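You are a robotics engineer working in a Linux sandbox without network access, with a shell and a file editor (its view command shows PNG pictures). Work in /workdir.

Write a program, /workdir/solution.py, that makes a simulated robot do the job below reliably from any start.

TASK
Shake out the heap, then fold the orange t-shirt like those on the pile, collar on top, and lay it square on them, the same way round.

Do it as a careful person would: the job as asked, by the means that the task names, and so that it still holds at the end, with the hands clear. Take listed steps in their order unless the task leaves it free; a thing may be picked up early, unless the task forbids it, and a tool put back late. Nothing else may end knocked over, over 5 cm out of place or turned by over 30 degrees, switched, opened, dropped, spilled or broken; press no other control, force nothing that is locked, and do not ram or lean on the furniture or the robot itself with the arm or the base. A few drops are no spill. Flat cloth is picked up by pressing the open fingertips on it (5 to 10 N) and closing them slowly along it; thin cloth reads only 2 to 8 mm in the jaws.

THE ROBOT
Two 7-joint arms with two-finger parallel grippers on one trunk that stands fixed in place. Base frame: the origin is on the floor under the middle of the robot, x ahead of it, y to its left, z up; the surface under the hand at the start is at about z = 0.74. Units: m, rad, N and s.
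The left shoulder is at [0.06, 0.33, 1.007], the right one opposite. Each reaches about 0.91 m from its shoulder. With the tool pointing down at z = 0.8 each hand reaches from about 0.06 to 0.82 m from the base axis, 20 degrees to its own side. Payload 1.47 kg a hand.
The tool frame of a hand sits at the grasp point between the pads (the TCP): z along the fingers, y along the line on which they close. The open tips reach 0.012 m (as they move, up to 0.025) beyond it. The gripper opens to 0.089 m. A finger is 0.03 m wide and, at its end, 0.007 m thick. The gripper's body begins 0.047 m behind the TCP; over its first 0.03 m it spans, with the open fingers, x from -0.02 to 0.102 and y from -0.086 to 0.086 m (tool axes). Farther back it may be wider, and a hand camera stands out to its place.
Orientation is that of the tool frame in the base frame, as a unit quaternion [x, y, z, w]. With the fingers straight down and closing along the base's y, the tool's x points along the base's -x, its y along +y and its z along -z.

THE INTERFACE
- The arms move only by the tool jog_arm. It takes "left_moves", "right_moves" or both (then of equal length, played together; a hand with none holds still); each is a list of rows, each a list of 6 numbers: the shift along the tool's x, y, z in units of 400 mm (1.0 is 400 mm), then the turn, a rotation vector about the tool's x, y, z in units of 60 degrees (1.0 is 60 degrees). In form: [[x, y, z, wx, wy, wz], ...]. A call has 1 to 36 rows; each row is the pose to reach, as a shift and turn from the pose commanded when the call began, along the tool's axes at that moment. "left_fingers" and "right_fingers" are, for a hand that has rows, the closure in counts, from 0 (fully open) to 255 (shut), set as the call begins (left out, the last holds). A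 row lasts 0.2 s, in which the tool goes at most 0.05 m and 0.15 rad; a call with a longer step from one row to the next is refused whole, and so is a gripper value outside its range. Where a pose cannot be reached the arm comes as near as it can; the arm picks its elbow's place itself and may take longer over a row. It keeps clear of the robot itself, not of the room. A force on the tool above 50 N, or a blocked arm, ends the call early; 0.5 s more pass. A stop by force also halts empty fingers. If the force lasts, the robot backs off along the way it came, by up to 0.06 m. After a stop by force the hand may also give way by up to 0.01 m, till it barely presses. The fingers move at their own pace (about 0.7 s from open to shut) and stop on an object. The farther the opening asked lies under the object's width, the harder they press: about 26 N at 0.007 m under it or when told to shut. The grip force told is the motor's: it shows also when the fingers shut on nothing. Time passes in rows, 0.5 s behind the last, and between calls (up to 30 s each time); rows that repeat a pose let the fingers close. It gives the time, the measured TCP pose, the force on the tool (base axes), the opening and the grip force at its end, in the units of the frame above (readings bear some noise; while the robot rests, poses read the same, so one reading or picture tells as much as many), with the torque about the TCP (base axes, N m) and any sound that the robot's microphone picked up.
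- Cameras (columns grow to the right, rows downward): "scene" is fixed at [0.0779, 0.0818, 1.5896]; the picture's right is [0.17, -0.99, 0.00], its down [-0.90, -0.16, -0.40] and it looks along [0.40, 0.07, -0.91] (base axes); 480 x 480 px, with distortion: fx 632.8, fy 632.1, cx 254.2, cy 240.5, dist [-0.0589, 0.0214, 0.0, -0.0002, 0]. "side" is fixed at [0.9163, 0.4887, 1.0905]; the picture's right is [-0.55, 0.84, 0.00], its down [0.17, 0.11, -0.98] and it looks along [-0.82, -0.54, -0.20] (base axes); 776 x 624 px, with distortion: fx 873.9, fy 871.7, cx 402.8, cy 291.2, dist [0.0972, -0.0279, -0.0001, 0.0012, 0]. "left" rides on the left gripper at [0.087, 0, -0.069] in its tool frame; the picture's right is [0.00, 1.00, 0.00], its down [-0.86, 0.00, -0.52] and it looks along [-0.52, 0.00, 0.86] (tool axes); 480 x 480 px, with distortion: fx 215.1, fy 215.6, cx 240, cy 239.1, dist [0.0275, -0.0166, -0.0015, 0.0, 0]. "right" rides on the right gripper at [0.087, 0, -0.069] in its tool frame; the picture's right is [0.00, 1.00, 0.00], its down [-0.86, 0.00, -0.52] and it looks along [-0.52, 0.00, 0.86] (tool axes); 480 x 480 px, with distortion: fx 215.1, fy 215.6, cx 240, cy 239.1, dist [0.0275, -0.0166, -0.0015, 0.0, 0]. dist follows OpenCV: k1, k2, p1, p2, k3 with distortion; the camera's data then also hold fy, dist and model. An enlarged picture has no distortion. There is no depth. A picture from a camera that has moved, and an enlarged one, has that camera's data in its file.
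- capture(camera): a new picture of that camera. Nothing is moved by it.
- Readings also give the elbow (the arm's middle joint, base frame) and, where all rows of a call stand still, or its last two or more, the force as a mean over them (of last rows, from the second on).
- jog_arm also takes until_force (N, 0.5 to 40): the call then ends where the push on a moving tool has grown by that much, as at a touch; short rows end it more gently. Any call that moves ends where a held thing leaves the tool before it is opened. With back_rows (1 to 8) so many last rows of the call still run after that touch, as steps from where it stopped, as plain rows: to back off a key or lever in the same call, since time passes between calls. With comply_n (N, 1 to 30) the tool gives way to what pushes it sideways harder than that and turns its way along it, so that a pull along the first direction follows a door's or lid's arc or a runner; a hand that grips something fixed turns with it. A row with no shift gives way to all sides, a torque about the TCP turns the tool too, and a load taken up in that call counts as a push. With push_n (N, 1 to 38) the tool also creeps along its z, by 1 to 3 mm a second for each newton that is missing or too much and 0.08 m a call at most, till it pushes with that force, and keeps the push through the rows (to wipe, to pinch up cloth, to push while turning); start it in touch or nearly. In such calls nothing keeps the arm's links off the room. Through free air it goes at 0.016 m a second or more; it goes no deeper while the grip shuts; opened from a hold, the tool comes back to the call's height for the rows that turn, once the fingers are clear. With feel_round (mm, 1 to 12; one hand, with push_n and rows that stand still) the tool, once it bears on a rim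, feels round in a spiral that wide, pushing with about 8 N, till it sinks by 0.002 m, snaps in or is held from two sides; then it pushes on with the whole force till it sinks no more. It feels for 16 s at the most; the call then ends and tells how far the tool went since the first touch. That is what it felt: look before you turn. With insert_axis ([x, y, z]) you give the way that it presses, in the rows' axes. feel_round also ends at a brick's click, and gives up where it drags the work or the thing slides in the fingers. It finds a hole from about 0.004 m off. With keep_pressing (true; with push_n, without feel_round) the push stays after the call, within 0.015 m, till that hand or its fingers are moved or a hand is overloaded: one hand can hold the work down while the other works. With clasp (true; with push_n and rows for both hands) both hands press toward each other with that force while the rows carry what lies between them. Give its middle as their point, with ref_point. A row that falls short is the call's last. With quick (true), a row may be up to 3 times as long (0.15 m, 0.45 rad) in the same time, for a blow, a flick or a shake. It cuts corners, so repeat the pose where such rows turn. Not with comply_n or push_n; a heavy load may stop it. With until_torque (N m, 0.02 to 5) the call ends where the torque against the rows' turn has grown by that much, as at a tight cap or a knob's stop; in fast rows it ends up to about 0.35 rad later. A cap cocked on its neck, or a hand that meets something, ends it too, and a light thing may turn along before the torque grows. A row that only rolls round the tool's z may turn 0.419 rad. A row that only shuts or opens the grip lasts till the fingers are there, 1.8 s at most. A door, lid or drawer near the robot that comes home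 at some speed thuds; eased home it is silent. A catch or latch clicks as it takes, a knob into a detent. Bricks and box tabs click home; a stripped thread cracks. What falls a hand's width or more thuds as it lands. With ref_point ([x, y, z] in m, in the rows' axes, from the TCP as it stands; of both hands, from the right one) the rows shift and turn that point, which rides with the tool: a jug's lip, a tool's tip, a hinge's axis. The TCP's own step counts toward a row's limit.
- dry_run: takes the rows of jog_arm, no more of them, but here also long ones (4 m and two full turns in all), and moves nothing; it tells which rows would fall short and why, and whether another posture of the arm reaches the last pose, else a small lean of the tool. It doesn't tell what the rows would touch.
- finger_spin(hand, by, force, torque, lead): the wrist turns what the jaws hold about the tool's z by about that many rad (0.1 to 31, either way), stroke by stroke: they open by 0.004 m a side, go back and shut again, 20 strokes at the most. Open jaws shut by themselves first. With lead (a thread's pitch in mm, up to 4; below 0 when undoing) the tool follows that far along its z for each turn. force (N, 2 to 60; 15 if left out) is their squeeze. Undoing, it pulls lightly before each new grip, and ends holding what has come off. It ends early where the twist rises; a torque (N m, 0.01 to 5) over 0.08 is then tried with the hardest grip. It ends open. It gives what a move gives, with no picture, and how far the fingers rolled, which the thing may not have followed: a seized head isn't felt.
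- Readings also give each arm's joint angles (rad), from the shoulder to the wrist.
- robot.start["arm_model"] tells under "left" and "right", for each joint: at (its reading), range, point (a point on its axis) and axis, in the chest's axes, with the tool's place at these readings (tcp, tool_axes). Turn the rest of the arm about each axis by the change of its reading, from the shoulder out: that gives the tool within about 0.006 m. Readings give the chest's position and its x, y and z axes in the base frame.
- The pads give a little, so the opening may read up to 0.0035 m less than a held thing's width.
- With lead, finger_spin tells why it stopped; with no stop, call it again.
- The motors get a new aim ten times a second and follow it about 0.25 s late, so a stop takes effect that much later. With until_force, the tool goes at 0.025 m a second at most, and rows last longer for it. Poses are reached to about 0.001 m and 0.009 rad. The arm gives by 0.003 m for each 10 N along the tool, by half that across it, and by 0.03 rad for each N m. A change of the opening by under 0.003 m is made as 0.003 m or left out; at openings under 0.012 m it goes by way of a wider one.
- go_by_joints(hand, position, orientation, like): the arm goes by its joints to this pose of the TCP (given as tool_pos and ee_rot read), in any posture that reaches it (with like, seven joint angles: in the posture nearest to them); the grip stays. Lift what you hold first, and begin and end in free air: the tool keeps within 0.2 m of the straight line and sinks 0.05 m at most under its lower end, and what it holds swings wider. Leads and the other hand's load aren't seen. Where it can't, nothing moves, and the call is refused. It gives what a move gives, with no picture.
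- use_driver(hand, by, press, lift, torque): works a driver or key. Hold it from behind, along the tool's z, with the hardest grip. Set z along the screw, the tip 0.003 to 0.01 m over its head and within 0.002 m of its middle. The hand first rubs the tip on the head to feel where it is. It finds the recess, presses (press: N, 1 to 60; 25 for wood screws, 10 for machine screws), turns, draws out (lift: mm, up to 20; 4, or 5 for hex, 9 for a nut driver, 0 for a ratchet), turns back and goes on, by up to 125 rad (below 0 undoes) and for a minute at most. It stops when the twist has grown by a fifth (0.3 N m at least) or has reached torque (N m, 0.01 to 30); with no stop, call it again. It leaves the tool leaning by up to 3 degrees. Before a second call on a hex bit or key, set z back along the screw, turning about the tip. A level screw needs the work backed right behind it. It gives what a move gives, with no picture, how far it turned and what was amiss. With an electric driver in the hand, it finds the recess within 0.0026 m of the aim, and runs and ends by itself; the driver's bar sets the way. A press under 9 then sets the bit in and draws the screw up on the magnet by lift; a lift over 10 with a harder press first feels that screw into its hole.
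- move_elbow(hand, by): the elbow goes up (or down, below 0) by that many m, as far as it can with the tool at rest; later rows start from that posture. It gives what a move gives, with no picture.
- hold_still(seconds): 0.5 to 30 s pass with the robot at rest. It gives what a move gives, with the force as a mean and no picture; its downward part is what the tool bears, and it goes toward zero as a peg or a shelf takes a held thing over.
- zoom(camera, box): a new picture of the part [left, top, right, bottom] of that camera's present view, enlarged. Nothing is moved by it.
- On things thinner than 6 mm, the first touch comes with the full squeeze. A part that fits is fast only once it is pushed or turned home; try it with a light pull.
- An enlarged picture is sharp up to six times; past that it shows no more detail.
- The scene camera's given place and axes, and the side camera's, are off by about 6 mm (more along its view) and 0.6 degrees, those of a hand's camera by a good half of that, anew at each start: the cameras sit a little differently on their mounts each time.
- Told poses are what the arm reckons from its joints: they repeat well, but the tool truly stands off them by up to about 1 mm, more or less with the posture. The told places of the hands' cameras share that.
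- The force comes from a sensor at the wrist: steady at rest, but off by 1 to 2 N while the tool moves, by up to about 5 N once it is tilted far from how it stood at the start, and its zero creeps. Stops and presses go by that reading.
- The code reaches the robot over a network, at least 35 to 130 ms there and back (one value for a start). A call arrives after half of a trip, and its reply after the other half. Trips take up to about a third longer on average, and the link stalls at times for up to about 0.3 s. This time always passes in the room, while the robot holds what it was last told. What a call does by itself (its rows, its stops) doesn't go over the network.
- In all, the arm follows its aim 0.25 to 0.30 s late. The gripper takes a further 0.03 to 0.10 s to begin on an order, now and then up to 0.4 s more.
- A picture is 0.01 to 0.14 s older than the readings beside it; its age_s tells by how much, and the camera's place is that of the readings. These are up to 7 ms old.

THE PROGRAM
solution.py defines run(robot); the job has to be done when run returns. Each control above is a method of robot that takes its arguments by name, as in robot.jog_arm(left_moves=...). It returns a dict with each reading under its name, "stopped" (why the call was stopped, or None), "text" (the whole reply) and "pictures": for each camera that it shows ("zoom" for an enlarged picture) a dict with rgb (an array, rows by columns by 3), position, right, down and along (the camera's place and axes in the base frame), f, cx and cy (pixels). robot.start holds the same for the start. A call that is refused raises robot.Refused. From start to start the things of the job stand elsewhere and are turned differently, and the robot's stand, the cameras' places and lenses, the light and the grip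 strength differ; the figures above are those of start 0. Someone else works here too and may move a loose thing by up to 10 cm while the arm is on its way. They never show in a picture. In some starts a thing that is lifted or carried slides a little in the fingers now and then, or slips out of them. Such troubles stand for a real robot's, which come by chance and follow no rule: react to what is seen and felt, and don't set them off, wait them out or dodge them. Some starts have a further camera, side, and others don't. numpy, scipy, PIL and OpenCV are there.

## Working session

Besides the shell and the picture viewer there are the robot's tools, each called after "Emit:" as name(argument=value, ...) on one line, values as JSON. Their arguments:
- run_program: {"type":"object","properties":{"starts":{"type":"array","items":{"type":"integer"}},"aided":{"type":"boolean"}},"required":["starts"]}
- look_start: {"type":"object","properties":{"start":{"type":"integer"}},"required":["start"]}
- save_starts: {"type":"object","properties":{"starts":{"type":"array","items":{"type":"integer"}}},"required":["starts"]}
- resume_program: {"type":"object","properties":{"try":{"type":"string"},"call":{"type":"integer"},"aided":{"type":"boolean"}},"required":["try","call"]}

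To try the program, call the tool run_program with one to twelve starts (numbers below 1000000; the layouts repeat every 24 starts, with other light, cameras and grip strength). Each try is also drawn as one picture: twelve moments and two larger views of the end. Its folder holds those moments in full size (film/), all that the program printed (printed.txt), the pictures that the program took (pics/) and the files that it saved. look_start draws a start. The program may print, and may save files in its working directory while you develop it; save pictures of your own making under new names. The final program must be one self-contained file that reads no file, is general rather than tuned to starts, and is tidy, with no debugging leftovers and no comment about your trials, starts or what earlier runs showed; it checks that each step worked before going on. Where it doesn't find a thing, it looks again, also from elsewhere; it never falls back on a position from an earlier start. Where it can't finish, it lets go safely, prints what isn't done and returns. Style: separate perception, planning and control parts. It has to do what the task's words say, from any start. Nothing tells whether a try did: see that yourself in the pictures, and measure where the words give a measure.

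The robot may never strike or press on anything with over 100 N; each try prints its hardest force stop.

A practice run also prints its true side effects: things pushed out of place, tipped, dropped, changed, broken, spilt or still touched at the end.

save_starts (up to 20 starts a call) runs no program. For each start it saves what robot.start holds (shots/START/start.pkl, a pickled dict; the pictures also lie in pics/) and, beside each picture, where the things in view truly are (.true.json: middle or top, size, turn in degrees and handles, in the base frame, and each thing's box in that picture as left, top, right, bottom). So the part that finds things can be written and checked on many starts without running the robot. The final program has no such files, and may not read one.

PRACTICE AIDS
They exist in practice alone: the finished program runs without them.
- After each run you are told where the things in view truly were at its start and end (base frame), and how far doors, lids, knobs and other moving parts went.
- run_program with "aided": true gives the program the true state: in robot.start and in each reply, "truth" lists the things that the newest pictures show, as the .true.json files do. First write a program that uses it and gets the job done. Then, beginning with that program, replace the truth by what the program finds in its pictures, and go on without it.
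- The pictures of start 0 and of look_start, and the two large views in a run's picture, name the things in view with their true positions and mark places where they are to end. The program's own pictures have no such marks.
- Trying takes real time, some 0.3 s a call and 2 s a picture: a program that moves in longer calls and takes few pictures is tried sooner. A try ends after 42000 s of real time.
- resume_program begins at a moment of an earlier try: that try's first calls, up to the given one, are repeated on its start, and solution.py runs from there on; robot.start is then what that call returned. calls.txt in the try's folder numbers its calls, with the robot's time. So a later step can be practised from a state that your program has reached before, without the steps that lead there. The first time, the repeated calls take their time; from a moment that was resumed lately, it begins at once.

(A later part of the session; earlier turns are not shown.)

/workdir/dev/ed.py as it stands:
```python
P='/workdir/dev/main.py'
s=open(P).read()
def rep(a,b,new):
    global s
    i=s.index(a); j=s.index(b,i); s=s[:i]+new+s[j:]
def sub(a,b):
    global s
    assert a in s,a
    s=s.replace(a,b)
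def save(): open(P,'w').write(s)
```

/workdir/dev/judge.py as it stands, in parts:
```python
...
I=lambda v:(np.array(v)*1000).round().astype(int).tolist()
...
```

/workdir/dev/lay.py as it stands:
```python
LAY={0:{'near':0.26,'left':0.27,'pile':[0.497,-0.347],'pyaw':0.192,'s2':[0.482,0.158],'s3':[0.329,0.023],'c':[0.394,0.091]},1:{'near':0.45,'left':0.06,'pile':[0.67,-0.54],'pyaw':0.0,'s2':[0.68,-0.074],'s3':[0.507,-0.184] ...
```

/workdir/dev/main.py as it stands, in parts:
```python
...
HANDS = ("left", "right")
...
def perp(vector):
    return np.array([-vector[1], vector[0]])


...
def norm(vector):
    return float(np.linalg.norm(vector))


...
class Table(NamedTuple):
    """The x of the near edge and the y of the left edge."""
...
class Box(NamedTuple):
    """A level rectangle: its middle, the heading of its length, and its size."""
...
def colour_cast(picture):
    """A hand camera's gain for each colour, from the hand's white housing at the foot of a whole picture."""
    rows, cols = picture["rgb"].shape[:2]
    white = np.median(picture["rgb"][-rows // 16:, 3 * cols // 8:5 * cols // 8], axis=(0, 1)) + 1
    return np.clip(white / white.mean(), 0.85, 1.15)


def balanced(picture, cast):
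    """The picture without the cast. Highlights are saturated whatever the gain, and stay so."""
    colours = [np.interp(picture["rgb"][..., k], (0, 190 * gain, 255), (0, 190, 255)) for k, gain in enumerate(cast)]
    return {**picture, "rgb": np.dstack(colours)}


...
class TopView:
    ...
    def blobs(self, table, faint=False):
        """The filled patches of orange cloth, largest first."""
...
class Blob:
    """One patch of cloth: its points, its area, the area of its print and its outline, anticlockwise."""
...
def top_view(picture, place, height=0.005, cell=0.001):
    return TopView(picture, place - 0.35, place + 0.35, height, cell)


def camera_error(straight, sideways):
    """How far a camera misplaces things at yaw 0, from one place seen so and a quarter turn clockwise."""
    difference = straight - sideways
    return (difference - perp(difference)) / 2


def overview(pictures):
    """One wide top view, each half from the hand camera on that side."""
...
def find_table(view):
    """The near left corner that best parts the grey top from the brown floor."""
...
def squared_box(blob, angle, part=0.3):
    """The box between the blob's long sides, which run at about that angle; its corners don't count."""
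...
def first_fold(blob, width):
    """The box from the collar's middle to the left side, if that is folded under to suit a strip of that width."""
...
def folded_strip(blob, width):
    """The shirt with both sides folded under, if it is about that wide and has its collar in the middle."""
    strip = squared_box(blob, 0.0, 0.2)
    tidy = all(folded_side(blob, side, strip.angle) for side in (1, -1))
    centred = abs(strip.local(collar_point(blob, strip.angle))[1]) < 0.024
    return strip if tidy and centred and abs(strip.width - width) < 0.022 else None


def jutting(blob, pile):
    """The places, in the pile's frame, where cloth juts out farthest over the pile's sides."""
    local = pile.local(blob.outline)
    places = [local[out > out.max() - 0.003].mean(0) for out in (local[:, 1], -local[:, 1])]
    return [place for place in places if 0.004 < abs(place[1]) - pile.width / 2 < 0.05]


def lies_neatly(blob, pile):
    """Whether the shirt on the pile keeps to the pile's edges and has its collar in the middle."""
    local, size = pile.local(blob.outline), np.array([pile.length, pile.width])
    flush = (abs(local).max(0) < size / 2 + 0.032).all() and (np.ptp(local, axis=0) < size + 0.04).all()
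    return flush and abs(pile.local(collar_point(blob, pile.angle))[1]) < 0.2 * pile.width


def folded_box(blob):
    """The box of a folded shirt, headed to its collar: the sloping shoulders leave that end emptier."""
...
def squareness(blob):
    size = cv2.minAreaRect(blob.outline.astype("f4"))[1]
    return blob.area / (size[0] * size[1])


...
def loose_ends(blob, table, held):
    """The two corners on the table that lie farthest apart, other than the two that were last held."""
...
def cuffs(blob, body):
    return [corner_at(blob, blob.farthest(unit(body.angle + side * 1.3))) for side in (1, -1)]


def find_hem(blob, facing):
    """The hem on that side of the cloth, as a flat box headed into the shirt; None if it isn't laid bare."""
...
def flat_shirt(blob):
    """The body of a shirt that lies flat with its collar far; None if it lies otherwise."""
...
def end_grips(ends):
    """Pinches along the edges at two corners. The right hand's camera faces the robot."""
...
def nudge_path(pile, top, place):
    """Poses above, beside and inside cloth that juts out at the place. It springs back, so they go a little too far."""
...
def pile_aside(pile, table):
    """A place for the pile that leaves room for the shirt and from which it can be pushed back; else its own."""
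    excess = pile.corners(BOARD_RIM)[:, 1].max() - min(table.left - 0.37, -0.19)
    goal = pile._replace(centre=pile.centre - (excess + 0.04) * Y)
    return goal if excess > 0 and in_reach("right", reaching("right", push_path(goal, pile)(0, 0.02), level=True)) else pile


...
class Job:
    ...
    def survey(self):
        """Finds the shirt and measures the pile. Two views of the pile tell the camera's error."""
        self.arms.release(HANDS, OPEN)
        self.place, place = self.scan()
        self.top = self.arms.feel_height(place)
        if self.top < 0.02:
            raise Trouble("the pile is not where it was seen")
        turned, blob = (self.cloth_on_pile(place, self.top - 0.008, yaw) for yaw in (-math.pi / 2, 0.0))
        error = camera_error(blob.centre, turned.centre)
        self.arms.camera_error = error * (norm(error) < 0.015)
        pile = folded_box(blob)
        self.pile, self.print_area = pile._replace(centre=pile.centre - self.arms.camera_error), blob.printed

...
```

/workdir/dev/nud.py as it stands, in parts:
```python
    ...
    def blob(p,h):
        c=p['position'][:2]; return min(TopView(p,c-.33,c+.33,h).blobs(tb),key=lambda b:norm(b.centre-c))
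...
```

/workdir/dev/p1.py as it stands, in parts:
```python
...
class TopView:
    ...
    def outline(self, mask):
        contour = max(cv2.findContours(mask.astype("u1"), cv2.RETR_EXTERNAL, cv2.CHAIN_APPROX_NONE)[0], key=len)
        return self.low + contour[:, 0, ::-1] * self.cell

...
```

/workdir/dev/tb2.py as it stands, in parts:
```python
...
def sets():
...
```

```bash
cd /workdir/dev; cat > cal.py <<'E'
"""the two calibration views of the pile: area ratio, error, and the true error"""
from tb2 import *
import main as M
for d,n,ps in sets():
    if ps[0]['f']>280 or ps[1]['f']>280 or len(ps)<4: continue
    L=LAY[n%24]
    cast=[colour_cast(p) for p in ps[:2]]; t=find_table(overview({h:balanced(p,c) for h,p,c in zip(HANDS,ps,cast)}))
    cl=[p for p in ps[2:] if p['f']>280][:2]
    if len(cl)<2: continue
    bs=[];cut=[]
    for p in cl:
        v=top_view(balanced(p,cast[1]),np.array(L['pile']),.045)
        b=min(v.blobs(t),key=lambda b:norm(b.centre-L['pile']),default=None); bs.append(b)
        if b is not None:
            ij=((b.outline-v.low)/v.cell).round().astype(int); dist=ndimage.distance_transform_edt(v.seen)[ij[:,0],ij[:,1]]; cut.append(int(dist.min()))
    if None in bs: print(d,'none'); continue
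    if abs(cl[0]['right'][0])<.7: continue
    e=camera_error(bs[1].centre,bs[0].centre)
    box=folded_box(bs[1])
    print(d[14:],n%24,'ratio %.3f'%(bs[0].area/bs[1].area),'margin',cut,'err',I(e),'raw',I(box.centre-L['pile']),'corrected',I(box.centre-e-L['pile']))
E
python3 cal.py 2>&1 | sort -k2,2n | cut -c1-150
```

```text
/workdir/runs/016_start0 none
/workdir/runs/016_start11 none
/workdir/runs/016_start13 none
/workdir/runs/016_start14 none
/workdir/runs/016_start16 none
/workdir/runs/016_start2 none
/workdir/runs/016_start22 none
/workdir/runs/016_start4 none
/workdir/runs/016_start5 none
/workdir/runs/016_start7 none
/workdir/runs/016_start8 none
/workdir/runs/016_start9 none
/workdir/runs/019_start0 none
/workdir/runs/019_start11 none
/workdir/runs/019_start13 none
/workdir/runs/019_start14 none
/workdir/runs/019_start16 none
/workdir/runs/019_start2 none
/workdir/runs/019_start22 none
/workdir/runs/019_start4 none
/workdir/runs/019_start5 none
/workdir/runs/019_start7 none
/workdir/runs/019_start8 none
/workdir/runs/019_start9 none
/workdir/runs/020_start0 none
/workdir/runs/020_start1 none
/workdir/runs/020_start10 none
/workdir/runs/020_start12 none
/workdir/runs/020_start15 none
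/workdir/runs/020_start17 none
/workdir/runs/020_start18 none
/workdir/runs/020_start20 none
/workdir/runs/020_start21 none
/workdir/runs/020_start3 none
/workdir/runs/020_start6 none
021_start24 0 ratio 1.003 margin [151, 137] err [-1, 1] raw [-3, 2] corrected [-2, 1]
029_start120000 0 ratio 1.003 margin [146, 139] err [1, 1] raw [0, 3] corrected [-1, 2]
037_start200064 0 ratio 1.003 margin [148, 139] err [4, 1] raw [3, 2] corrected [-1, 1]
021_start25 1 ratio 1.000 margin [71, 151] err [0, -2] raw [28, 55] corrected [28, 57]
022_start49 1 ratio 0.993 margin [67, 153] err [-1, 0] raw [34, 55] corrected [35, 54]
029_start120001 1 ratio 1.002 margin [63, 154] err [4, 1] raw [33, 57] corrected [29, 55]
021_start26 2 ratio 0.997 margin [138, 131] err [3, 2] raw [-1, 6] corrected [-4, 3]
022_start50 2 ratio 1.000 margin [133, 136] err [2, 6] raw [2, 10] corrected [0, 4]
029_start120002 2 ratio 0.998 margin [145, 133] err [-6, 2] raw [-8, 5] corrected [-3, 3]
029_start120003 3 ratio 1.000 margin [166, 131] err [-4, 2] raw [-21, -28] corrected [-18, -30]
037_start200115 3 ratio 1.003 margin [160, 137] err [6, 1] raw [-13, -30] corrected [-19, -32]
021_start28 4 ratio 0.993 margin [166, 125] err [0, -1] raw [1, -1] corrected [2, 0]
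030_start120004 4 ratio 0.997 margin [168, 128] err [-1, -1] raw [-3, 0] corrected [-2, 1]
021_start29 5 ratio 1.000 margin [161, 147] err [2, 1] raw [7, -62] corrected [5, -63]
022_start53 5 ratio 1.001 margin [169, 145] err [-6, 3] raw [-1, -61] corrected [4, -64]
030_start120005 5 ratio 1.001 margin [155, 145] err [4, 4] raw [8, -60] corrected [5, -64]
037_start200117 5 ratio 1.003 margin [166, 148] err [1, 0] raw [6, -64] corrected [5, -64]
021_start30 6 ratio 0.995 margin [170, 146] err [2, 0] raw [-1, 1] corrected [-3, 1]
022_start54 6 ratio 0.997 margin [171, 150] err [0, 4] raw [0, 5] corrected [0, 1]
029_start120006 6 ratio 0.999 margin [171, 147] err [0, -2] raw [-2, -4] corrected [-1, -2]
021_start31 7 ratio 0.999 margin [154, 134] err [-2, 5] raw [-1, 5] corrected [1, 1]
030_start120007 7 ratio 1.002 margin [160, 135] err [-5, 2] raw [-7, 4] corrected [-2, 2]
021_start32 8 ratio 1.000 margin [155, 139] err [2, -1] raw [15, 8] corrected [13, 9]
029_start120008 8 ratio 0.999 margin [148, 138] err [1, 3] raw [14, 13] corrected [13, 10]
022_start57 9 ratio 1.003 margin [165, 146] err [1, 6] raw [2, 7] corrected [1, 1]
030_start120009 9 ratio 0.999 margin [179, 141] err [-5, -2] raw [-6, -1] corrected [-1, 1]
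037_start200097 9 ratio 1.002 margin [175, 144] err [0, -3] raw [-1, -1] corrected [0, 1]
029_start120010 10 ratio 1.003 margin [159, 141] err [2, -1] raw [1, 0] corrected [-1, 0]
022_start59 11 ratio 0.998 margin [123, 142] err [1, -3] raw [0, -3] corrected [-1, 0]
029_start120011 11 ratio 1.005 margin [133, 141] err [0, 4] raw [-2, 6] corrected [-2, 1]
022_start60 12 ratio 0.998 margin [148, 131] err [1, -5] raw [0, -2] corrected [-1, 3]
030_start120012 12 ratio 0.999 margin [153, 130] err [-4, -3] raw [-5, -1] corrected [-1, 2]
037_start200076 12 ratio 0.994 margin [139, 131] err [3, 3] raw [3, 6] corrected [0, 4]
029_start120013 13 ratio 1.000 margin [152, 133] err [-2, -2] raw [-4, 0] corrected [-2, 2]
021_start38 14 ratio 1.009 margin [149, 131] err [-1, 3] raw [-2, 6] corrected [-1, 4]
030_start120014 14 ratio 1.000 margin [154, 135] err [-2, -1] raw [-3, 2] corrected [0, 2]
037_start200006 14 ratio 1.002 margin [150, 133] err [0, 1] raw [-1, 2] corrected [-1, 1]
022_start63 15 ratio 1.004 margin [150, 143] err [-3, 2] raw [-1, -59] corrected [2, -60]
030_start120015 15 ratio 0.999 margin [142, 145] err [0, 4] raw [3, -58] corrected [3, -62]
021_start40 16 ratio 1.001 margin [155, 134] err [1, -5] raw [1, -2] corrected [0, 3]
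022_start64 16 ratio 0.998 margin [149, 136] err [1, 3] raw [-2, 4] corrected [-3, 1]
030_start120016 16 ratio 0.997 margin [154, 139] err [-5, 2] raw [-4, 2] corrected [1, 0]
037_start200008 16 ratio 1.004 margin [148, 145] err [-1, 3] raw [-1, 1] corrected [0, -2]
030_start120017 17 ratio 0.998 margin [175, 141] err [-1, -1] raw [-1, 1] corrected [1, 2]
030_start120018 18 ratio 1.002 margin [158, 137] err [1, 2] raw [-3, 3] corrected [-3, 1]
021_start43 19 ratio 0.907 margin [1, 141] err [-8, 3] raw [-2, -1] corrected [5, -5]
022_start163 19 ratio 0.853 margin [1, 147] err [-8, 0] raw [-1, -3] corrected [7, -3]
029_start120019 19 ratio 0.813 margin [1, 141] err [-6, 9] raw [2, 3] corrected [8, -5]
022_start68 20 ratio 0.999 margin [164, 132] err [-2, 3] raw [-5, 2] corrected [-3, -2]
030_start120020 20 ratio 0.999 margin [167, 131] err [-1, 0] raw [-2, 1] corrected [-1, 1]
029_start120021 21 ratio 0.998 margin [183, 147] err [-2, 3] raw [-4, 4] corrected [-1, 1]
021_start46 22 ratio 0.988 margin [147, 148] err [4, -2] raw [1, -2] corrected [-3, 0]
022_start70 22 ratio 0.999 margin [167, 145] err [-3, 0] raw [-5, 0] corrected [-2, 0]
029_start120022 22 ratio 0.998 margin [153, 148] err [4, 0] raw [2, 0] corrected [-2, 0]
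037_start200014 22 ratio 0.999 margin [159, 146] err [5, 4] raw [3, 5] corrected [-2, 0]
037_start200062 22 ratio 1.000 margin [164, 146] err [1, 1] raw [-1, 1] corrected [-2, 0]
037_start200086 22 ratio 0.998 margin [162, 144] err [0, -5] raw [-3, -3] corrected [-3, 1]
030_start120023 23 ratio 0.997 margin [165, 147] err [2, 1] raw [-1, 1] corrected [-2, 1]
037_start200063 23 ratio 0.998 margin [168, 145] err [1, 1] raw [0, 3] corrected [-1, 2]
037_start200111 23 ratio 0.998 margin [167, 147] err [0, 3] raw [-1, 4] corrected [-1, 1]
```

```bash
cd /workdir/dev; cat lay.py | head -30; ls ../shots/200117 ../shots/200117/pics 2>/dev/null; cat ../shots/200117/pics/*scene*.true.json 2>/dev/null | head -60; python3 -c "
from lay import LAY
for k in (1,3,5,8,15): print(k,LAY[k])"
```

```text
LAY={0:{'near':0.26,'left':0.27,'pile':[0.497,-0.347],'pyaw':0.192,'s2':[0.482,0.158],'s3':[0.329,0.023],'c':[0.394,0.091]},1:{'near':0.45,'left':0.06,'pile':[0.67,-0.54],'pyaw':0.0,'s2':[0.68,-0.074],'s3':[0.507,-0.184],'c':[0.583,-0.126]},2:{'near':0.35,'left':0.12,'pile':[0.553,-0.487],'pyaw':-0.506,'s2':[0.583,-0.015],'s3':[0.4,-0.107],'c':[0.481,-0.057]},3:{'near':0.3,'left':0.11,'pile':[0.52,-0.49],'pyaw':0.0,'s2':[0.596,-0.022],'s3':[0.425,-0.134],'c':[0.5,-0.076]},4:{'near':0.22,'left':0.11,'pile':[0.415,-0.535],'pyaw':0.279,'s2':[0.469,-0.023],'s3':[0.31,-0.152],'c':[0.378,-0.086]},5:{'near':0.4,'left':0.22,'pile':[0.62,-0.38],'pyaw':0.0,'s2':[0.722,0.157],'s3':[0.569,0.022],'c':[0.634,0.09]},6:{'near':0.4,'left':0.12,'pile':[0.578,-0.485],'pyaw':-0.035,'s2':[0.655,-0.033],'s3':[0.454,-0.066],'c':[0.545,-0.043]},7:{'near':0.22,'left':0.12,'pile':[0.435,-0.423],'pyaw':-0.175,'s2':[0.544,-0.047],'s3':[0.341,-0.07],'c':[0.434,-0.052]},8:{'near':0.3,'left':0.12,'pile':[0.52,-0.48],'pyaw':0.0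,'s2':[0.619,-0.017],'s3':[0.436,-0.107],'c':[0.517,-0.058]},9:{'near':0.26,'left':0.16,'pile':[0.494,-0.485],'pyaw':-0.052,'s2':[0.514,0.113],'s3':[0.357,-0.016],'c':[0.424,0.049]},10:{'near':0.35,'left':0.07,'pile':[0.565,-0.483],'pyaw':0.297,'s2':[0.696,-0.024],'s3':[0.537,-0.153],'c':[0.605,-0.088]},11:{'near':0.4,'left':0.12,'pile':[0.651,-0.478],'pyaw':-0.297,'s2':[0.698,0.059],'s3':[0.519,-0.04],'c':[0.598,0.012]},12:{'near':0.3,'left':0.06,'pile':[0.524,-0.505],'pyaw':-0.471,'s2':[0.652,-0.015],'s3':[0.463,-0.09],'c':[0.547,-0.048]},13:{'near':0.3,'left':0.12,'pile':[0.551,-0.483],'pyaw':-0.419,'s2':[0.582,0.004],'s3':[0.458,-0.158],'c':[0.509,-0.079]},14:{'near':0.31,'left':0.11,'pile':[0.509,-0.467],'pyaw':-0.297,'s2':[0.57,-0.062],'s3':[0.375,-0.122],'c':[0.463,-0.087]},15:{'near':0.4,'left':0.21,'pile':[0.62,-0.39],'pyaw':0.0,'s2':[0.695,0.151],'s3':[0.562,-0.004],'c':[0.617,0.073]},16:{'near':0.25,'left':0.17,'pile':[0.497,-0.404],'pyaw':0.262,'s2':[0.571,0.106],'s3':[0.4,-0.006],'c':[0.475,0.053]},17:{'near':0.3,'left':0.01,'pile':[0.493,-0.583],'pyaw':-0.105,'s2':[0.538,-0.044],'s3':[0.385,-0.179],'c':[0.45,-0.111]},18:{'near':0.3,'left':0.02,'pile':[0.534,-0.53],'pyaw':0.332,'s2':[0.504,-0.077],'s3':[0.329,-0.182],'c':[0.406,-0.127]},19:{'near':0.4,'left':0.51,'pile':[0.622,-0.086],'pyaw':0.279,'s2':[0.688,0.453],'s3':[0.537,0.316],'c':[0.601,0.385]},20:{'near':0.25,'left':0.04,'pile':[0.435,-0.588],'pyaw':0.279,'s2':[0.503,-0.1],'s3':[0.31,-0.168],'c':[0.396,-0.129]},21:{'near':0.35,'left':0.01,'pile':[0.601,-0.629],'pyaw':0.035,'s2':[0.573,-0.076],'s3':[0.398,-0.18],'c':[0.475,-0.125]},22:{'near':0.4,'left':0.06,'pile':[0.63,-0.511],'pyaw':-0.14,'s2':[0.726,-0.092],'s3':[0.541,-0.178],'c':[0.623,-0.131]},23:{'near':0.25,'left':0.06,'pile':[0.567,-0.474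],'pyaw':0.105,'s2':[0.463,-0.039],'s3':[0.318,-0.184],'c':[0.379,-0.111]}}
../shots/200117:
pics
start.pkl

../shots/200117/pics:
000_left.json
000_left.png
000_left.true.json
000_right.json
000_right.png
000_right.true.json
000_scene.json
000_scene.png
000_scene.true.json
000_side.json
000_side.png
000_side.true.json
{"time_s": 0.0, "things": [{"name": "orange t-shirt", "centre": [0.634, 0.09, 0.772], "corners": [[0.741, 0.159, 0.748], [0.659, 0.196, 0.742], [0.55, 0.002, 0.743], [0.603, -0.019, 0.744]], "top_z": 0.851, "own_corners": [[0.654, 0.013, 0.741], [0.632, 0.083, 0.741], [0.722, 0.157, 0.741], [0.569, 0.022, 0.741]], "lies_open": 0.21, "neck": [0.641, 0.177, 0.745], "box": [241, 346, 407, 493]}, {"name": "folded orange t-shirt", "centre": [0.626, -0.444, 0.783], "size": [0.189, 0.229, 0.021], "yaw": -81.0, "tilt": 0, "foot_top_z": [0.773, 0.793]}, {"name": "folded orange t-shirt", "centre": [0.624, -0.448, 0.762], "size": [0.189, 0.229, 0.021], "yaw": -82.0, "tilt": 0, "foot_top_z": [0.752, 0.773]}, {"name": "pile board", "centre": [0.621, -0.448, 0.746], "size": [0.22, 0.265, 0.012], "yaw": -81.0, "tilt": 0, "foot_top_z": [0.74, 0.752], "box": [-3, 320, 19, 496]}]}1 {'near': 0.45, 'left': 0.06, 'pile': [0.67, -0.54], 'pyaw': 0.0, 's2': [0.68, -0.074], 's3': [0.507, -0.184], 'c': [0.583, -0.126]}
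3 {'near': 0.3, 'left': 0.11, 'pile': [0.52, -0.49], 'pyaw': 0.0, 's2': [0.596, -0.022], 's3': [0.425, -0.134], 'c': [0.5, -0.076]}
5 {'near': 0.4, 'left': 0.22, 'pile': [0.62, -0.38], 'pyaw': 0.0, 's2': [0.722, 0.157], 's3': [0.569, 0.022], 'c': [0.634, 0.09]}
8 {'near': 0.3, 'left': 0.12, 'pile': [0.52, -0.48], 'pyaw': 0.0, 's2': [0.619, -0.017], 's3': [0.436, -0.107], 'c': [0.517, -0.058]}
15 {'near': 0.4, 'left': 0.21, 'pile': [0.62, -0.39], 'pyaw': 0.0, 's2': [0.695, 0.151], 's3': [0.562, -0.004], 'c': [0.617, 0.073]}
```

```bash
cd /workdir/dev; python3 - <<'E'
from ed import *
sub('''def camera_error(straight, sideways):
    """How far a camera misplaces things at yaw 0, from one place seen so and a quarter turn clockwise."""
    difference = straight - sideways
    return (difference - perp(difference)) / 2
''','''def camera_error(straight, sideways):
    """How far a camera misplaces things at yaw 0, from one blob seen whole so and a quarter turn clockwise."""
    difference = straight.centre - sideways.centre
    error = (difference - perp(difference)) / 2
    return error * (norm(error) < 0.015 and abs(sideways.area / straight.area - 1) < 0.025)
''')
sub('''        error = camera_error(blob.centre, turned.centre)
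        self.arms.camera_error = error * (norm(error) < 0.015)
''','''        self.arms.camera_error = camera_error(blob, turned)
''')
save()
E
cd ..; cat mk2.sh; ./mk2.sh; time python3 dev/fake2.py 0 1 2 3 4 5 6 7 8 9 10 11 12 13 14 15 16 17 18 19 20 21 22 23 2>&1 | cut -c1-400
```

```text
#!/bin/bash
cat dev/main.py dev/lay.py dev/wrap.py "$@" > solution.py; python3 -m py_compile solution.py
0 275 ok ['UNDONE []']
1 191 ok ['UNDONE []']
2 203 ok ['UNDONE []']
3 206 ok ['UNDONE []']
4 219 ok ['UNDONE []']
5 173 ok ['UNDONE []']
6 202 ok ['UNDONE []']
7 227 ok ['UNDONE []']
8 177 ok ['UNDONE []']
9 223 ok ['UNDONE []']
10 205 ok ['UNDONE []']
11 190 ok ['UNDONE []']
12 212 ok ['UNDONE []']
13 211 ok ['UNDONE []']
14 242 ok ['UNDONE []']
15 187 ok ['UNDONE []']
16 255 ok ['UNDONE []']
17 187 ok ['UNDONE []']
18 203 ok ['UNDONE []']
19 196 ok ['UNDONE []']
20 277 ok ['UNDONE []']
21 226 ok ['UNDONE []']
22 189 ok ['UNDONE []']
23 212 ok ['UNDONE []']
real	1m15.051s
user	1m13.933s
sys	0m2.468s
```

```bash
cd /workdir/dev; cat > pa.py <<'E'
import numpy as np, importlib
from lay import LAY
import main as N, main_029 as O
for k,L in LAY.items():
    out=[]
    for M in (O,N):
        p=M.Box(np.array(L['pile']),L['pyaw'],.22,.178); t=M.Table(L['near'],L['left'])
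        g=M.pile_aside(p,t); out.append(None if g is p else round(float(g.centre[1]-p.centre[1]),3))
    if out!=[None,None]: print(k,out)
E
python3 pa.py; grep -n "slide\|aside" /tmp/f/log.txt | head
```

```text
19 [-0.285, -0.285]
119:137 t161 lay_on_pile/slide_pile/move  |R [0.582, -0.618, 0.756] F[0.0, 0.0, 6.0] g89.0 q3 -0.7 q7 -2.4
120:138 t164 lay_on_pile/slide_pile/move  |R [0.56, -0.399, 0.756] F[0.0, 0.0, 6.0] g89.0 q3 -0.7 q7 -2.4
121:139 t165 lay_on_pile/slide_pile/move  |R [0.562, -0.419, 0.896] F[0.0, 0.0, 0.0] g89.0 q3 -0.7 q7 -2.4
122:140 t168 lay_on_pile/slide_pile/see_pile/cloth_on_pile/look/move  |L [0.418, 0.146, 1.064] F[0.0, 0.0, 0.0] g19.9 q3 -0.1 q7 -2.5 |R [0.441, -0.274, 1.153] F[0.0, 0.0, 0.0] g89.0 q3 -0.7 q7 -2.4
123:141 t168 lay_on_pile/slide_pile/see_pile/cloth_on_pile/look/right_elbows go_by_joints |R [0.441, -0.274, 1.153] F[0.0, 0.0, 0.0] g89.0 q3 -0.7 q7 -2.4
124:142 PIC v15 lay_on_pile/slide_pile/see_pile/cloth_on_pile/look [('orange t-shirt', [0.379, -0.111, 0.772], ''), ('folded orange t-shirt', [0.567, -0.474, 0.783], [0.189, 0.229, 0.021]), ('folded orange t-shirt', [0.564, -0.477, 0.762], [0.189, 0.229, 0.021])]
141:161 t204 put_pile_back/slide_pile/move  |R [0.533, -0.122, 0.755] F[0.0, 0.0, 6.0] g89.0 q3 -0.7 q7 -2.4
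142:162 t207 put_pile_back/slide_pile/move  |R [0.554, -0.341, 0.755] F[0.0, 0.0, 6.0] g89.0 q3 -0.7 q7 -2.4
143:163 t208 put_pile_back/slide_pile/move  |R [0.552, -0.322, 0.895] F[0.0, 0.0, 0.0] g89.0 q3 -0.7 q7 -2.4
144:164 t212 put_pile_back/slide_pile/see_pile/cloth_on_pile/look/move  |L [0.418, -0.053, 1.064] F[0.0, 0.0, 0.0] g25.1 q3 -0.1 q7 -2.5 |R [0.461, -0.473, 1.153] F[0.0, 0.0, 0.0] g89.0 q3 -0.7 q7 -2.4
```

```bash
cd /workdir/dev; cat > fuzz.py <<'E'
import warnings, traceback, collections, numpy as np, cv2, pickle, sys
warnings.simplefilter('error')
from main import *
class V: pass
def blob_of(mask):
    v=V(); v.cell=.001; v.low=np.array([.25,-.35]); v.x,v.y=np.meshgrid(np.arange(700)*.001+.25,np.arange(700)*.001-.35,indexing='ij'); v.redness=lambda: np.full((700,700),.3)
    return Blob(v,mask)
rng=np.random.default_rng(int(sys.argv[1])); errs=collections.Counter(); n=0
for k in range(500):
    im=np.zeros((700,700),'u1')
    for j in range(rng.integers(1,4)):
        m=rng.integers(3,9); s=rng.uniform(30,300,2); P=rng.uniform(-1,1,(m,2))*s; a=rng.uniform(0,6.3); P=P@np.array([[np.cos(a),np.sin(a)],[-np.sin(a),np.cos(a)]])+350+rng.normal(0,40,2)
        if rng.random()<.5: P=cv2.convexHull(P.astype('f4'))[:,0]
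        cv2.fillPoly(im,[P.astype('i4')],1)
    lab,c=ndimage.label(ndimage.binary_fill_holes(ndimage.binary_opening(im,iterations=2)))
    if not c: continue
    mask=lab==1+np.bincount(lab.ravel())[1:].argmax()
    if mask.sum()<8000: continue
    b=blob_of(mask); n+=1; t=Table(rng.uniform(.2,.5),rng.uniform(0,.3)); pile=Box(b.centre+rng.normal(0,.02,2),rng.uniform(-.5,.5),.22,.178)
    tests=dict(sq=lambda:squared_box(b,.1),fb=lambda:folded_box(b),ff=lambda:first_fold(b,.166),fs=lambda:folded_strip(b,.166),ju=lambda:[nudge_path(pile,.05,p) for p in jutting(b,pile)],ln=lambda:lies_neatly(b,pile),
      sqn=lambda:squareness(b),le=lambda:end_grips(loose_ends(b,t,[b.outline[3],b.outline[90]])),le0=lambda:end_grips(loose_ends(b,t,[])),cu=lambda:end_grips(cuffs(b,pile)),fh=lambda:(find_hem(b,Y),find_hem(b,-X)),fl=lambda:flat_shirt(b))
    for name,f in tests.items():
        try: f()
        except Exception as e: errs[name,type(e).__name__,traceback.extract_tb(e.__traceback__)[-1].name,[x.name for x in traceback.extract_tb(e.__traceback__) if 'main' in x.filename][-1]]+=1
print(n); [print(k,v) for k,v in errs.items()]
E
time python3 fuzz.py 1 2>&1 | tail -20
```

```text
419
real	0m39.867s
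user	0m39.328s
sys	0m0.829s
```

```bash
cd /workdir; cp dev/main.py dev/main_038.py; cp dev/main.py solution.py; python3 -m py_compile solution.py
```

```text
(no output)
```

Emit:
run_program(starts=[200111,200014,200063,200086,200064,200006,200076,200117,200011,200008,200115,120015])

```text
start 200111: the program ran to its end; ended at 261 s after 115 calls; force stops 0; side effects: none; picture: runs/038_start200111/film.png
truly, at the start (base frame, m): orange t-shirt middle [0.379, -0.111, 0.772], its own corners (two of the hem, then the upper outer ends) [[0.403, -0.187, 0.741], [0.377, -0.119, 0.741], [0.463, -0.039, 0.741], [0.318, -0.184, 0.741]], the middle of its top edge [0.381, -0.025, 0.745], 21% lying open; folded orange t-shirt middle [0.567, -0.474, 0.783], turned -84.0 degrees; folded orange t-shirt middle [0.564, -0.477, 0.762], turned -85.0 degrees; pile board middle [0.562, -0.477, 0.746], turned -84.0 degrees
truly, at the end (base frame, m): orange t-shirt middle [0.557, -0.467, 0.81], its own corners (two of the hem, then the upper outer ends) [[0.652, -0.417, 0.812], [0.648, -0.483, 0.812], [0.578, -0.424, 0.807], [0.592, -0.497, 0.814]], the middle of its top edge [0.669, -0.452, 0.8], 25% lying open; folded orange t-shirt middle [0.568, -0.469, 0.783], turned -82.0 degrees; folded orange t-shirt middle [0.566, -0.472, 0.762], turned -83.0 degrees; pile board middle [0.563, -0.472, 0.746], turned -82.0 degrees
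The shirt lies folded on the pile.

start 200014: the program ran to its end; ended at 287 s after 124 calls; force stops 0; side effects: none; picture: runs/038_start200014/film.png
truly, at the start (base frame, m): orange t-shirt middle [0.623, -0.131, 0.772], its own corners (two of the hem, then the upper outer ends) [[0.62, -0.21, 0.741], [0.619, -0.138, 0.741], [0.726, -0.092, 0.741], [0.541, -0.178, 0.741]], the middle of its top edge [0.654, -0.05, 0.745], 20% lying open
truly, at the end (base frame, m): orange t-shirt middle [0.613, -0.496, 0.809], its own corners (two of the hem, then the upper outer ends) [[0.704, -0.453, 0.8], [0.683, -0.541, 0.82], [0.675, -0.481, 0.815], [0.66, -0.525, 0.801]], the middle of its top edge [0.723, -0.508, 0.795], 26% lying open; folded orange t-shirt middle [0.623, -0.5, 0.783], turned -98.0 degrees; folded orange t-shirt middle [0.62, -0.503, 0.762], turned -99.0 degrees; pile board middle [0.617, -0.502, 0.746], turned -98.0 degrees
The shirt lies folded on the pile.

start 200063: the program ran to its end; ended at 251 s after 118 calls; force stops 0; side effects: none; picture: runs/038_start200063/film.png
truly, at the start (base frame, m): orange t-shirt middle [0.379, -0.111, 0.772], its own corners (two of the hem, then the upper outer ends) [[0.403, -0.187, 0.741], [0.377, -0.119, 0.741], [0.463, -0.039, 0.741], [0.318, -0.184, 0.741]], the middle of its top edge [0.381, -0.025, 0.745], 21% lying open; folded orange t-shirt middle [0.567, -0.474, 0.783], turned -84.0 degrees; folded orange t-shirt middle [0.565, -0.477, 0.762], turned -85.0 degrees; pile board middle [0.562, -0.477, 0.746], turned -84.0 degrees
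truly, at the end (base frame, m): orange t-shirt middle [0.555, -0.464, 0.809], its own corners (two of the hem, then the upper outer ends) [[0.641, -0.398, 0.803], [0.65, -0.477, 0.797], [0.595, -0.425, 0.817], [0.595, -0.457, 0.799]], the middle of its top edge [0.668, -0.45, 0.795], 27% lying open; folded orange t-shirt middle [0.567, -0.466, 0.783], turned -83.0 degrees; folded orange t-shirt middle [0.564, -0.47, 0.762], turned -84.0 degrees; pile board middle [0.561, -0.469, 0.746], turned -83.0 degrees
The shirt lies folded on the pile.

start 200086: the program ran to its end; ended at 246 s after 113 calls; force stops 0; side effects: none; picture: runs/038_start200086/film.png
truly, at the start (base frame, m): orange t-shirt middle [0.623, -0.131, 0.772], its own corners (two of the hem, then the upper outer ends) [[0.62, -0.21, 0.741], [0.619, -0.138, 0.741], [0.726, -0.092, 0.741], [0.541, -0.178, 0.741]], the middle of its top edge [0.654, -0.05, 0.745], 20% lying open
truly, at the end (base frame, m): orange t-shirt middle [0.611, -0.496, 0.809], its own corners (two of the hem, then the upper outer ends) [[0.715, -0.463, 0.801], [0.7, -0.567, 0.8], [0.67, -0.468, 0.82], [0.645, -0.529, 0.808]], the middle of its top edge [0.719, -0.517, 0.795], 26% lying open; pile board middle [0.617, -0.5, 0.746], turned -98.0 degrees
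The shirt lies folded on the pile.

start 200064: the program ran to its end; ended at 313 s after 137 calls; force stops 0; side effects: none; picture: runs/038_start200064/film.png
truly, at the start (base frame, m): orange t-shirt middle [0.394, 0.091, 0.772], its own corners (two of the hem, then the upper outer ends) [[0.414, 0.014, 0.741], [0.392, 0.084, 0.741], [0.482, 0.158, 0.741], [0.329, 0.023, 0.741]], the middle of its top edge [0.401, 0.178, 0.745], 21% lying open; folded orange t-shirt middle [0.497, -0.347, 0.783], turned -79.0 degrees
truly, at the end (base frame, m): orange t-shirt middle [0.486, -0.34, 0.809], its own corners (two of the hem, then the upper outer ends) [[0.57, -0.255, 0.798], [0.573, -0.365, 0.82], [0.529, -0.3, 0.813], [0.542, -0.36, 0.802]], the middle of its top edge [0.596, -0.331, 0.799], 27% lying open; folded orange t-shirt middle [0.498, -0.337, 0.783], turned -77.0 degrees; pile board middle [0.493, -0.341, 0.746], turned -78.0 degrees
The shirt lies folded on the pile.

start 200006: the program ran to its end; ended at 241 s after 106 calls; force stops 0; side effects: none; picture: runs/038_start200006/film.png
truly, at the start (base frame, m): orange t-shirt middle [0.463, -0.087, 0.772], its own corners (two of the hem, then the upper outer ends) [[0.448, -0.165, 0.741], [0.458, -0.093, 0.741], [0.57, -0.062, 0.741], [0.375, -0.122, 0.741]], the middle of its top edge [0.504, -0.011, 0.745], 21% lying open
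truly, at the end (base frame, m): orange t-shirt middle [0.498, -0.455, 0.809], its own corners (two of the hem, then the upper outer ends) [[0.604, -0.455, 0.799], [0.568, -0.506, 0.802], [0.557, -0.433, 0.814], [0.539, -0.487, 0.808]], the middle of its top edge [0.606, -0.474, 0.795], 26% lying open; folded orange t-shirt middle [0.507, -0.457, 0.783], turned -106.0 degrees; folded orange t-shirt middle [0.504, -0.459, 0.762], turned -107.0 degrees; pile board middle [0.501, -0.458, 0.746], turned -107.0 degrees
The shirt lies folded on the pile.

start 200076: the program ran to its end; ended at 251 s after 112 calls; force stops 0; side effects: none; picture: runs/038_start200076/film.png
truly, at the start (base frame, m): orange t-shirt middle [0.547, -0.048, 0.772], its own corners (two of the hem, then the upper outer ends) [[0.539, -0.127, 0.741], [0.543, -0.054, 0.741], [0.652, -0.015, 0.741], [0.463, -0.09, 0.741]], the middle of its top edge [0.583, 0.031, 0.745], 20% lying open; folded orange t-shirt middle [0.524, -0.505, 0.783], turned -117.0 degrees; folded orange t-shirt middle [0.521, -0.507, 0.762], turned -118.0 degrees; pile board middle [0.518, -0.505, 0.746], turned -118.0 degrees
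truly, at the end (base frame, m): orange t-shirt middle [0.516, -0.483, 0.809], its own corners (two of the hem, then the upper outer ends) [[0.627, -0.477, 0.801], [0.588, -0.531, 0.8], [0.569, -0.487, 0.815], [0.562, -0.477, 0.805]], the middle of its top edge [0.61, -0.535, 0.795], 26% lying open; folded orange t-shirt middle [0.525, -0.491, 0.783], turned -116.0 degrees; folded orange t-shirt middle [0.521, -0.493, 0.762], turned -117.0 degrees; pile board middle [0.518, -0.491, 0.746], turned -117.0 degrees
The shirt lies folded on the pile.

start 200117: the program ran to its end; ended at 264 s after 119 calls; force stops 0; side effects: none; picture: runs/038_start200117/film.png
truly, at the start (base frame, m): orange t-shirt middle [0.634, 0.09, 0.772], its own corners (two of the hem, then the upper outer ends) [[0.654, 0.013, 0.741], [0.632, 0.083, 0.741], [0.722, 0.157, 0.741], [0.569, 0.022, 0.741]], the middle of its top edge [0.641, 0.177, 0.745], 21% lying open; folded orange t-shirt middle [0.626, -0.444, 0.783], turned -81.0 degrees; folded orange t-shirt middle [0.624, -0.448, 0.762], turned -82.0 degrees; pile board middle [0.621, -0.448, 0.746], turned -81.0 degrees
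truly, at the end (base frame, m): orange t-shirt middle [0.611, -0.43, 0.813], its own corners (two of the hem, then the upper outer ends) [[0.688, -0.348, 0.795], [0.671, -0.458, 0.795], [0.649, -0.373, 0.821], [0.664, -0.443, 0.805]], the middle of its top edge [0.719, -0.414, 0.795], 25% lying open; folded orange t-shirt middle [0.626, -0.436, 0.783], turned -79.0 degrees; folded orange t-shirt middle [0.624, -0.439, 0.762], turned -81.0 degrees; pile board middle [0.621, -0.439, 0.746], turned -80.0 degrees
The shirt lies folded on the pile.

start 200011: the program ran to its end; ended at 275 s after 121 calls; force stops 0; side effects: none; picture: runs/038_start200011/film.png
truly, at the start (base frame, m): orange t-shirt middle [0.601, 0.385, 0.772], its own corners (two of the hem, then the upper outer ends) [[0.622, 0.308, 0.741], [0.599, 0.378, 0.741], [0.688, 0.453, 0.741], [0.537, 0.316, 0.741]], the middle of its top edge [0.607, 0.472, 0.745], 20% lying open; folded orange t-shirt middle [0.622, -0.086, 0.783], turned -74.0 degrees; folded orange t-shirt middle [0.62, -0.09, 0.762], turned -75.0 degrees; pile board middle [0.617, -0.09, 0.746], turned -75.0 degrees
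truly, at the end (base frame, m): orange t-shirt middle [0.607, -0.086, 0.81], its own corners (two of the hem, then the upper outer ends) [[0.686, -0.024, 0.809], [0.691, -0.086, 0.805], [0.625, -0.031, 0.826], [0.652, -0.129, 0.808]], the middle of its top edge [0.708, -0.04, 0.8], 25% lying open; folded orange t-shirt middle [0.613, -0.087, 0.783], turned -73.0 degrees; folded orange t-shirt middle [0.611, -0.091, 0.762], turned -75.0 degrees; pile board middle [0.608, -0.091, 0.746], turned -74.0 degrees
The shirt lies folded on the pile.

start 200008: the program ran to its end; ended at 247 s after 111 calls; force stops 0; side effects: none; picture: runs/038_start200008/film.png
truly, at the start (base frame, m): orange t-shirt middle [0.475, 0.053, 0.772], its own corners (two of the hem, then the upper outer ends) [[0.483, -0.026, 0.741], [0.471, 0.046, 0.741], [0.571, 0.106, 0.741], [0.4, -0.006, 0.741]], the middle of its top edge [0.494, 0.137, 0.745], 21% lying open; folded orange t-shirt middle [0.497, -0.404, 0.783], turned -75.0 degrees; folded orange t-shirt middle [0.496, -0.408, 0.762], turned -76.0 degrees; pile board middle [0.493, -0.408, 0.746], turned -76.0 degrees
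truly, at the end (base frame, m): orange t-shirt middle [0.489, -0.399, 0.809], its own corners (two of the hem, then the upper outer ends) [[0.575, -0.333, 0.798], [0.576, -0.42, 0.798], [0.518, -0.341, 0.82], [0.553, -0.436, 0.814]], the middle of its top edge [0.597, -0.359, 0.795], 26% lying open; folded orange t-shirt middle [0.5, -0.398, 0.783], turned -73.0 degrees; folded orange t-shirt middle [0.498, -0.402, 0.762], turned -74.0 degrees; pile board middle [0.495, -0.402, 0.746], turned -74.0 degrees
The shirt lies folded on the pile.

start 200115: the program ran to its end; ended at 244 s after 111 calls; force stops 0; side effects: none; picture: runs/038_start200115/film.png
truly, at the start (base frame, m): orange t-shirt middle [0.5, -0.076, 0.772], its own corners (two of the hem, then the upper outer ends) [[0.508, -0.154, 0.741], [0.496, -0.082, 0.741], [0.596, -0.022, 0.741], [0.425, -0.134, 0.741]], the middle of its top edge [0.518, 0.009, 0.745], 20% lying open; folded orange t-shirt middle [0.505, -0.523, 0.783], turned -102.0 degrees; folded orange t-shirt middle [0.501, -0.525, 0.762], turned -104.0 degrees
truly, at the end (base frame, m): orange t-shirt middle [0.492, -0.509, 0.808], its own corners (two of the hem, then the upper outer ends) [[0.6, -0.508, 0.804], [0.578, -0.566, 0.808], [0.534, -0.477, 0.824], [0.501, -0.565, 0.807]], the middle of its top edge [0.601, -0.526, 0.801], 25% lying open; folded orange t-shirt middle [0.506, -0.514, 0.783], turned -101.0 degrees; folded orange t-shirt middle [0.503, -0.516, 0.762], turned -103.0 degrees; pile board middle [0.5, -0.515, 0.746], turned -102.0 degrees
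The shirt lies folded on the pile.

start 120015: the program ran to its end; ended at 261 s after 111 calls; force stops 0; side effects: none; picture: runs/038_start120015/film.png
truly, at the start (base frame, m): orange t-shirt middle [0.617, 0.073, 0.772], its own corners (two of the hem, then the upper outer ends) [[0.647, -0.001, 0.741], [0.616, 0.065, 0.741], [0.695, 0.151, 0.741], [0.562, -0.004, 0.741]], the middle of its top edge [0.612, 0.159, 0.745], 21% lying open
truly, at the end (base frame, m): orange t-shirt middle [0.615, -0.449, 0.808], its own corners (two of the hem, then the upper outer ends) [[0.693, -0.369, 0.797], [0.724, -0.445, 0.8], [0.61, -0.404, 0.814], [0.64, -0.452, 0.804]], the middle of its top edge [0.712, -0.395, 0.795], 26% lying open; folded orange t-shirt middle [0.623, -0.443, 0.783], turned -62.0 degrees; folded orange t-shirt middle [0.622, -0.447, 0.762], turned -63.0 degrees; pile board middle [0.619, -0.448, 0.746], turned -63.0 degrees
The shirt lies folded on the pile.
```

```bash
cd /workdir; cat dev/truth030.py; cat dev/judge.py; cmp solution.py dev/main_038.py && echo same
cat > dev/truth038.py <<'E'
T={200111:(('top',.568,-.469,-82),(.669,-.452)),200014:(('top',.623,-.5,-98),(.723,-.508)),200063:(('top',.567,-.466,-83),(.668,-.45)),
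200086:(('board',.617,-.5,-98),(.719,-.517)),200064:(('top',.498,-.337,-77),(.596,-.331)),200006:(('top',.507,-.457,-106),(.606,-.474)),
200076:(('top',.525,-.491,-116),(.61,-.535)),200117:(('top',.626,-.436,-79),(.719,-.414)),200011:(('top',.613,-.087,-73),(.708,-.04)),
200008:(('top',.5,-.398,-73),(.597,-.359)),200115:(('top',.506,-.514,-101),(.601,-.526)),120015:(('top',.623,-.443,-62),(.712,-.395))}
E
python3 dev/judge.py 038
```

```text
T={120004:(('top',.416,-.525,-72),(.51,-.488)),120005:(('top',.624,-.435,-79),(.719,-.425)),120007:(('top',.439,-.414,-97),(.539,-.432)),
120009:(('top',.498,-.477,-90),(.598,-.475)),120012:(('top',.524,-.494,-117),(.613,-.538)),120014:(('top',.511,-.456,-105),(.605,-.493)),
120016:(('top',.497,-.396,-73),(.594,-.366)),120017:(('top',.493,-.575,-95),(.583,-.574)),120018:(('top',.532,-.521,-69),(.628,-.485)),
120020:(('top',.432,-.579,-73),(.524,-.545)),120023:(('top',.568,-.467,-82),(.662,-.443))}
"""python3 dev/judge.py RUN: final bundle against the true pile, mm; view/m.png"""
import sys,glob,json,importlib
sys.path.insert(0,'/workdir/dev')
from main import *; from lay import LAY; from mont import mont
I=lambda v:(np.array(v)*1000).round().astype(int).tolist()
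def load(f):
    j=json.load(open(f[:-4]+'.json')); p={k:(np.array(v) if isinstance(v,list) else v) for k,v in j.items()}
    p['rgb']=cv2.imread(f)[...,::-1].copy(); return p
def top(ref):
    k,x,y,t=ref; B=Box(np.array([x,y]),math.radians(t+90),.229,.189)
    if k=='low': return B._replace(centre=B.at(.003,.0025),angle=B.angle+.025)
    if k=='board': return B._replace(centre=B.at(.0055,.002),angle=B.angle+.01)
    return B
if __name__=='__main__':
    run=sys.argv[1]; T=importlib.import_module('truth'+run).T; ims=[]
    for n,(ref,neck) in T.items():
        d=f'/workdir/runs/{run}_start{n}'; L=LAY[n%24]; tb=Table(L['near'],L['left']); B=top(ref); c=B.centre
        p=load(sorted(glob.glob(d+'/pics/*_zoom.png'))[-1])
        b=min(TopView(p,c-.33,c+.33,.068).blobs(tb),key=lambda b:norm(b.centre-c)); loc=B.local(b.outline); a,s=loc.T
        sq=squared_box(b,B.angle)
        e=[[int(1000*f(s[abs(a-x)<.003])) if (abs(a-x)<.003).any() else 0 for x in (-.09,-.03,.03,.07)] for f in (np.max,np.min)]
        print(n,'size',I(np.ptp(loc,axis=0)),'ends',I([a.min(),a.max()]),'sides',I([s.max(),s.min()]),'L',e[0],'R',e[1],'neck',I(B.local(np.array(neck))),'turn',round(math.degrees(sq.angle-B.angle),1),'fill',round(squareness(b),2))
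        g=np.mgrid[.16:-.16:-.0008,.16:-.16:-.0008]; W=c+g[0][...,None]*unit(B.angle)+g[1][...,None]*perp(unit(B.angle))
        r=np.dstack([W,np.full(W.shape[:2],.74+.068)])-p['position']; z=r@p['along']
        im=cv2.remap(p['rgb'],(r@p['right']/z*p['f']+p['cx']).astype('f4'),(r@p['down']/z*p['f']+p['cy']).astype('f4'),cv2.INTER_CUBIC)[...,::-1].copy()
        q=lambda v:int((.16-v)/.0008)
        cv2.rectangle(im,(q(.0945),q(.1145)),(q(-.0945),q(-.1145)),(0,255,0),1); cv2.putText(im,str(n),(4,22),0,.8,(0,255,255),2); ims.append(im)
    mont(ims,'/workdir/view/m.png',4,400)
same
200111 size [239, 189] ends [-123, 116] sides [99, -89] L [98, 98, 99, 99] R [-83, -85, -85, -84] neck [102, 3] turn -0.4 fill 0.94
200014 size [237, 191] ends [-117, 120] sides [104, -87] L [85, 97, 101, 103] R [-82, -82, -86, -83] neck [100, 6] turn 1.3 fill 0.88
200063 size [234, 190] ends [-116, 118] sides [98, -91] L [81, 92, 96, 98] R [-80, -81, -88, -89] neck [102, 4] turn 0.4 fill 0.88
200086 size [234, 182] ends [-121, 113] sides [88, -94] L [81, 84, 87, 87] R [-85, -92, -93, -93] neck [98, -6] turn 0.6 fill 0.91
200064 size [227, 186] ends [-113, 114] sides [94, -91] L [84, 90, 90, 91] R [-79, -87, -87, -89] neck [97, -16] turn -0.2 fill 0.89
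200006 size [229, 178] ends [-116, 113] sides [92, -87] L [84, 86, 91, 90] R [-81, -84, -85, -86] neck [100, 11] turn 0.6 fill 0.91
200076 size [229, 186] ends [-118, 111] sides [101, -85] L [85, 94, 98, 100] R [-77, -76, -80, -83] neck [96, -2] turn 1.1 fill 0.89
200117 size [228, 190] ends [-120, 108] sides [98, -92] L [78, 85, 94, 97] R [-80, -88, -89, -85] neck [95, 4] turn 3.6 fill 0.88
200011 size [222, 179] ends [-109, 112] sides [91, -88] L [77, 84, 89, 91] R [-81, -85, -85, -84] neck [105, 17] turn 2.5 fill 0.92
200008 size [229, 180] ends [-115, 114] sides [95, -84] L [78, 82, 92, 93] R [-80, -83, -84, -83] neck [104, 9] turn 3.5 fill 0.88
200115 size [224, 180] ends [-115, 108] sides [95, -84] L [83, 89, 93, 94] R [-77, -80, -83, -84] neck [96, 6] turn 1.0 fill 0.91
120015 size [229, 180] ends [-113, 116] sides [91, -89] L [82, 87, 90, 91] R [-77, -85, -87, -88] neck [101, 1] turn 0.2 fill 0.89
```

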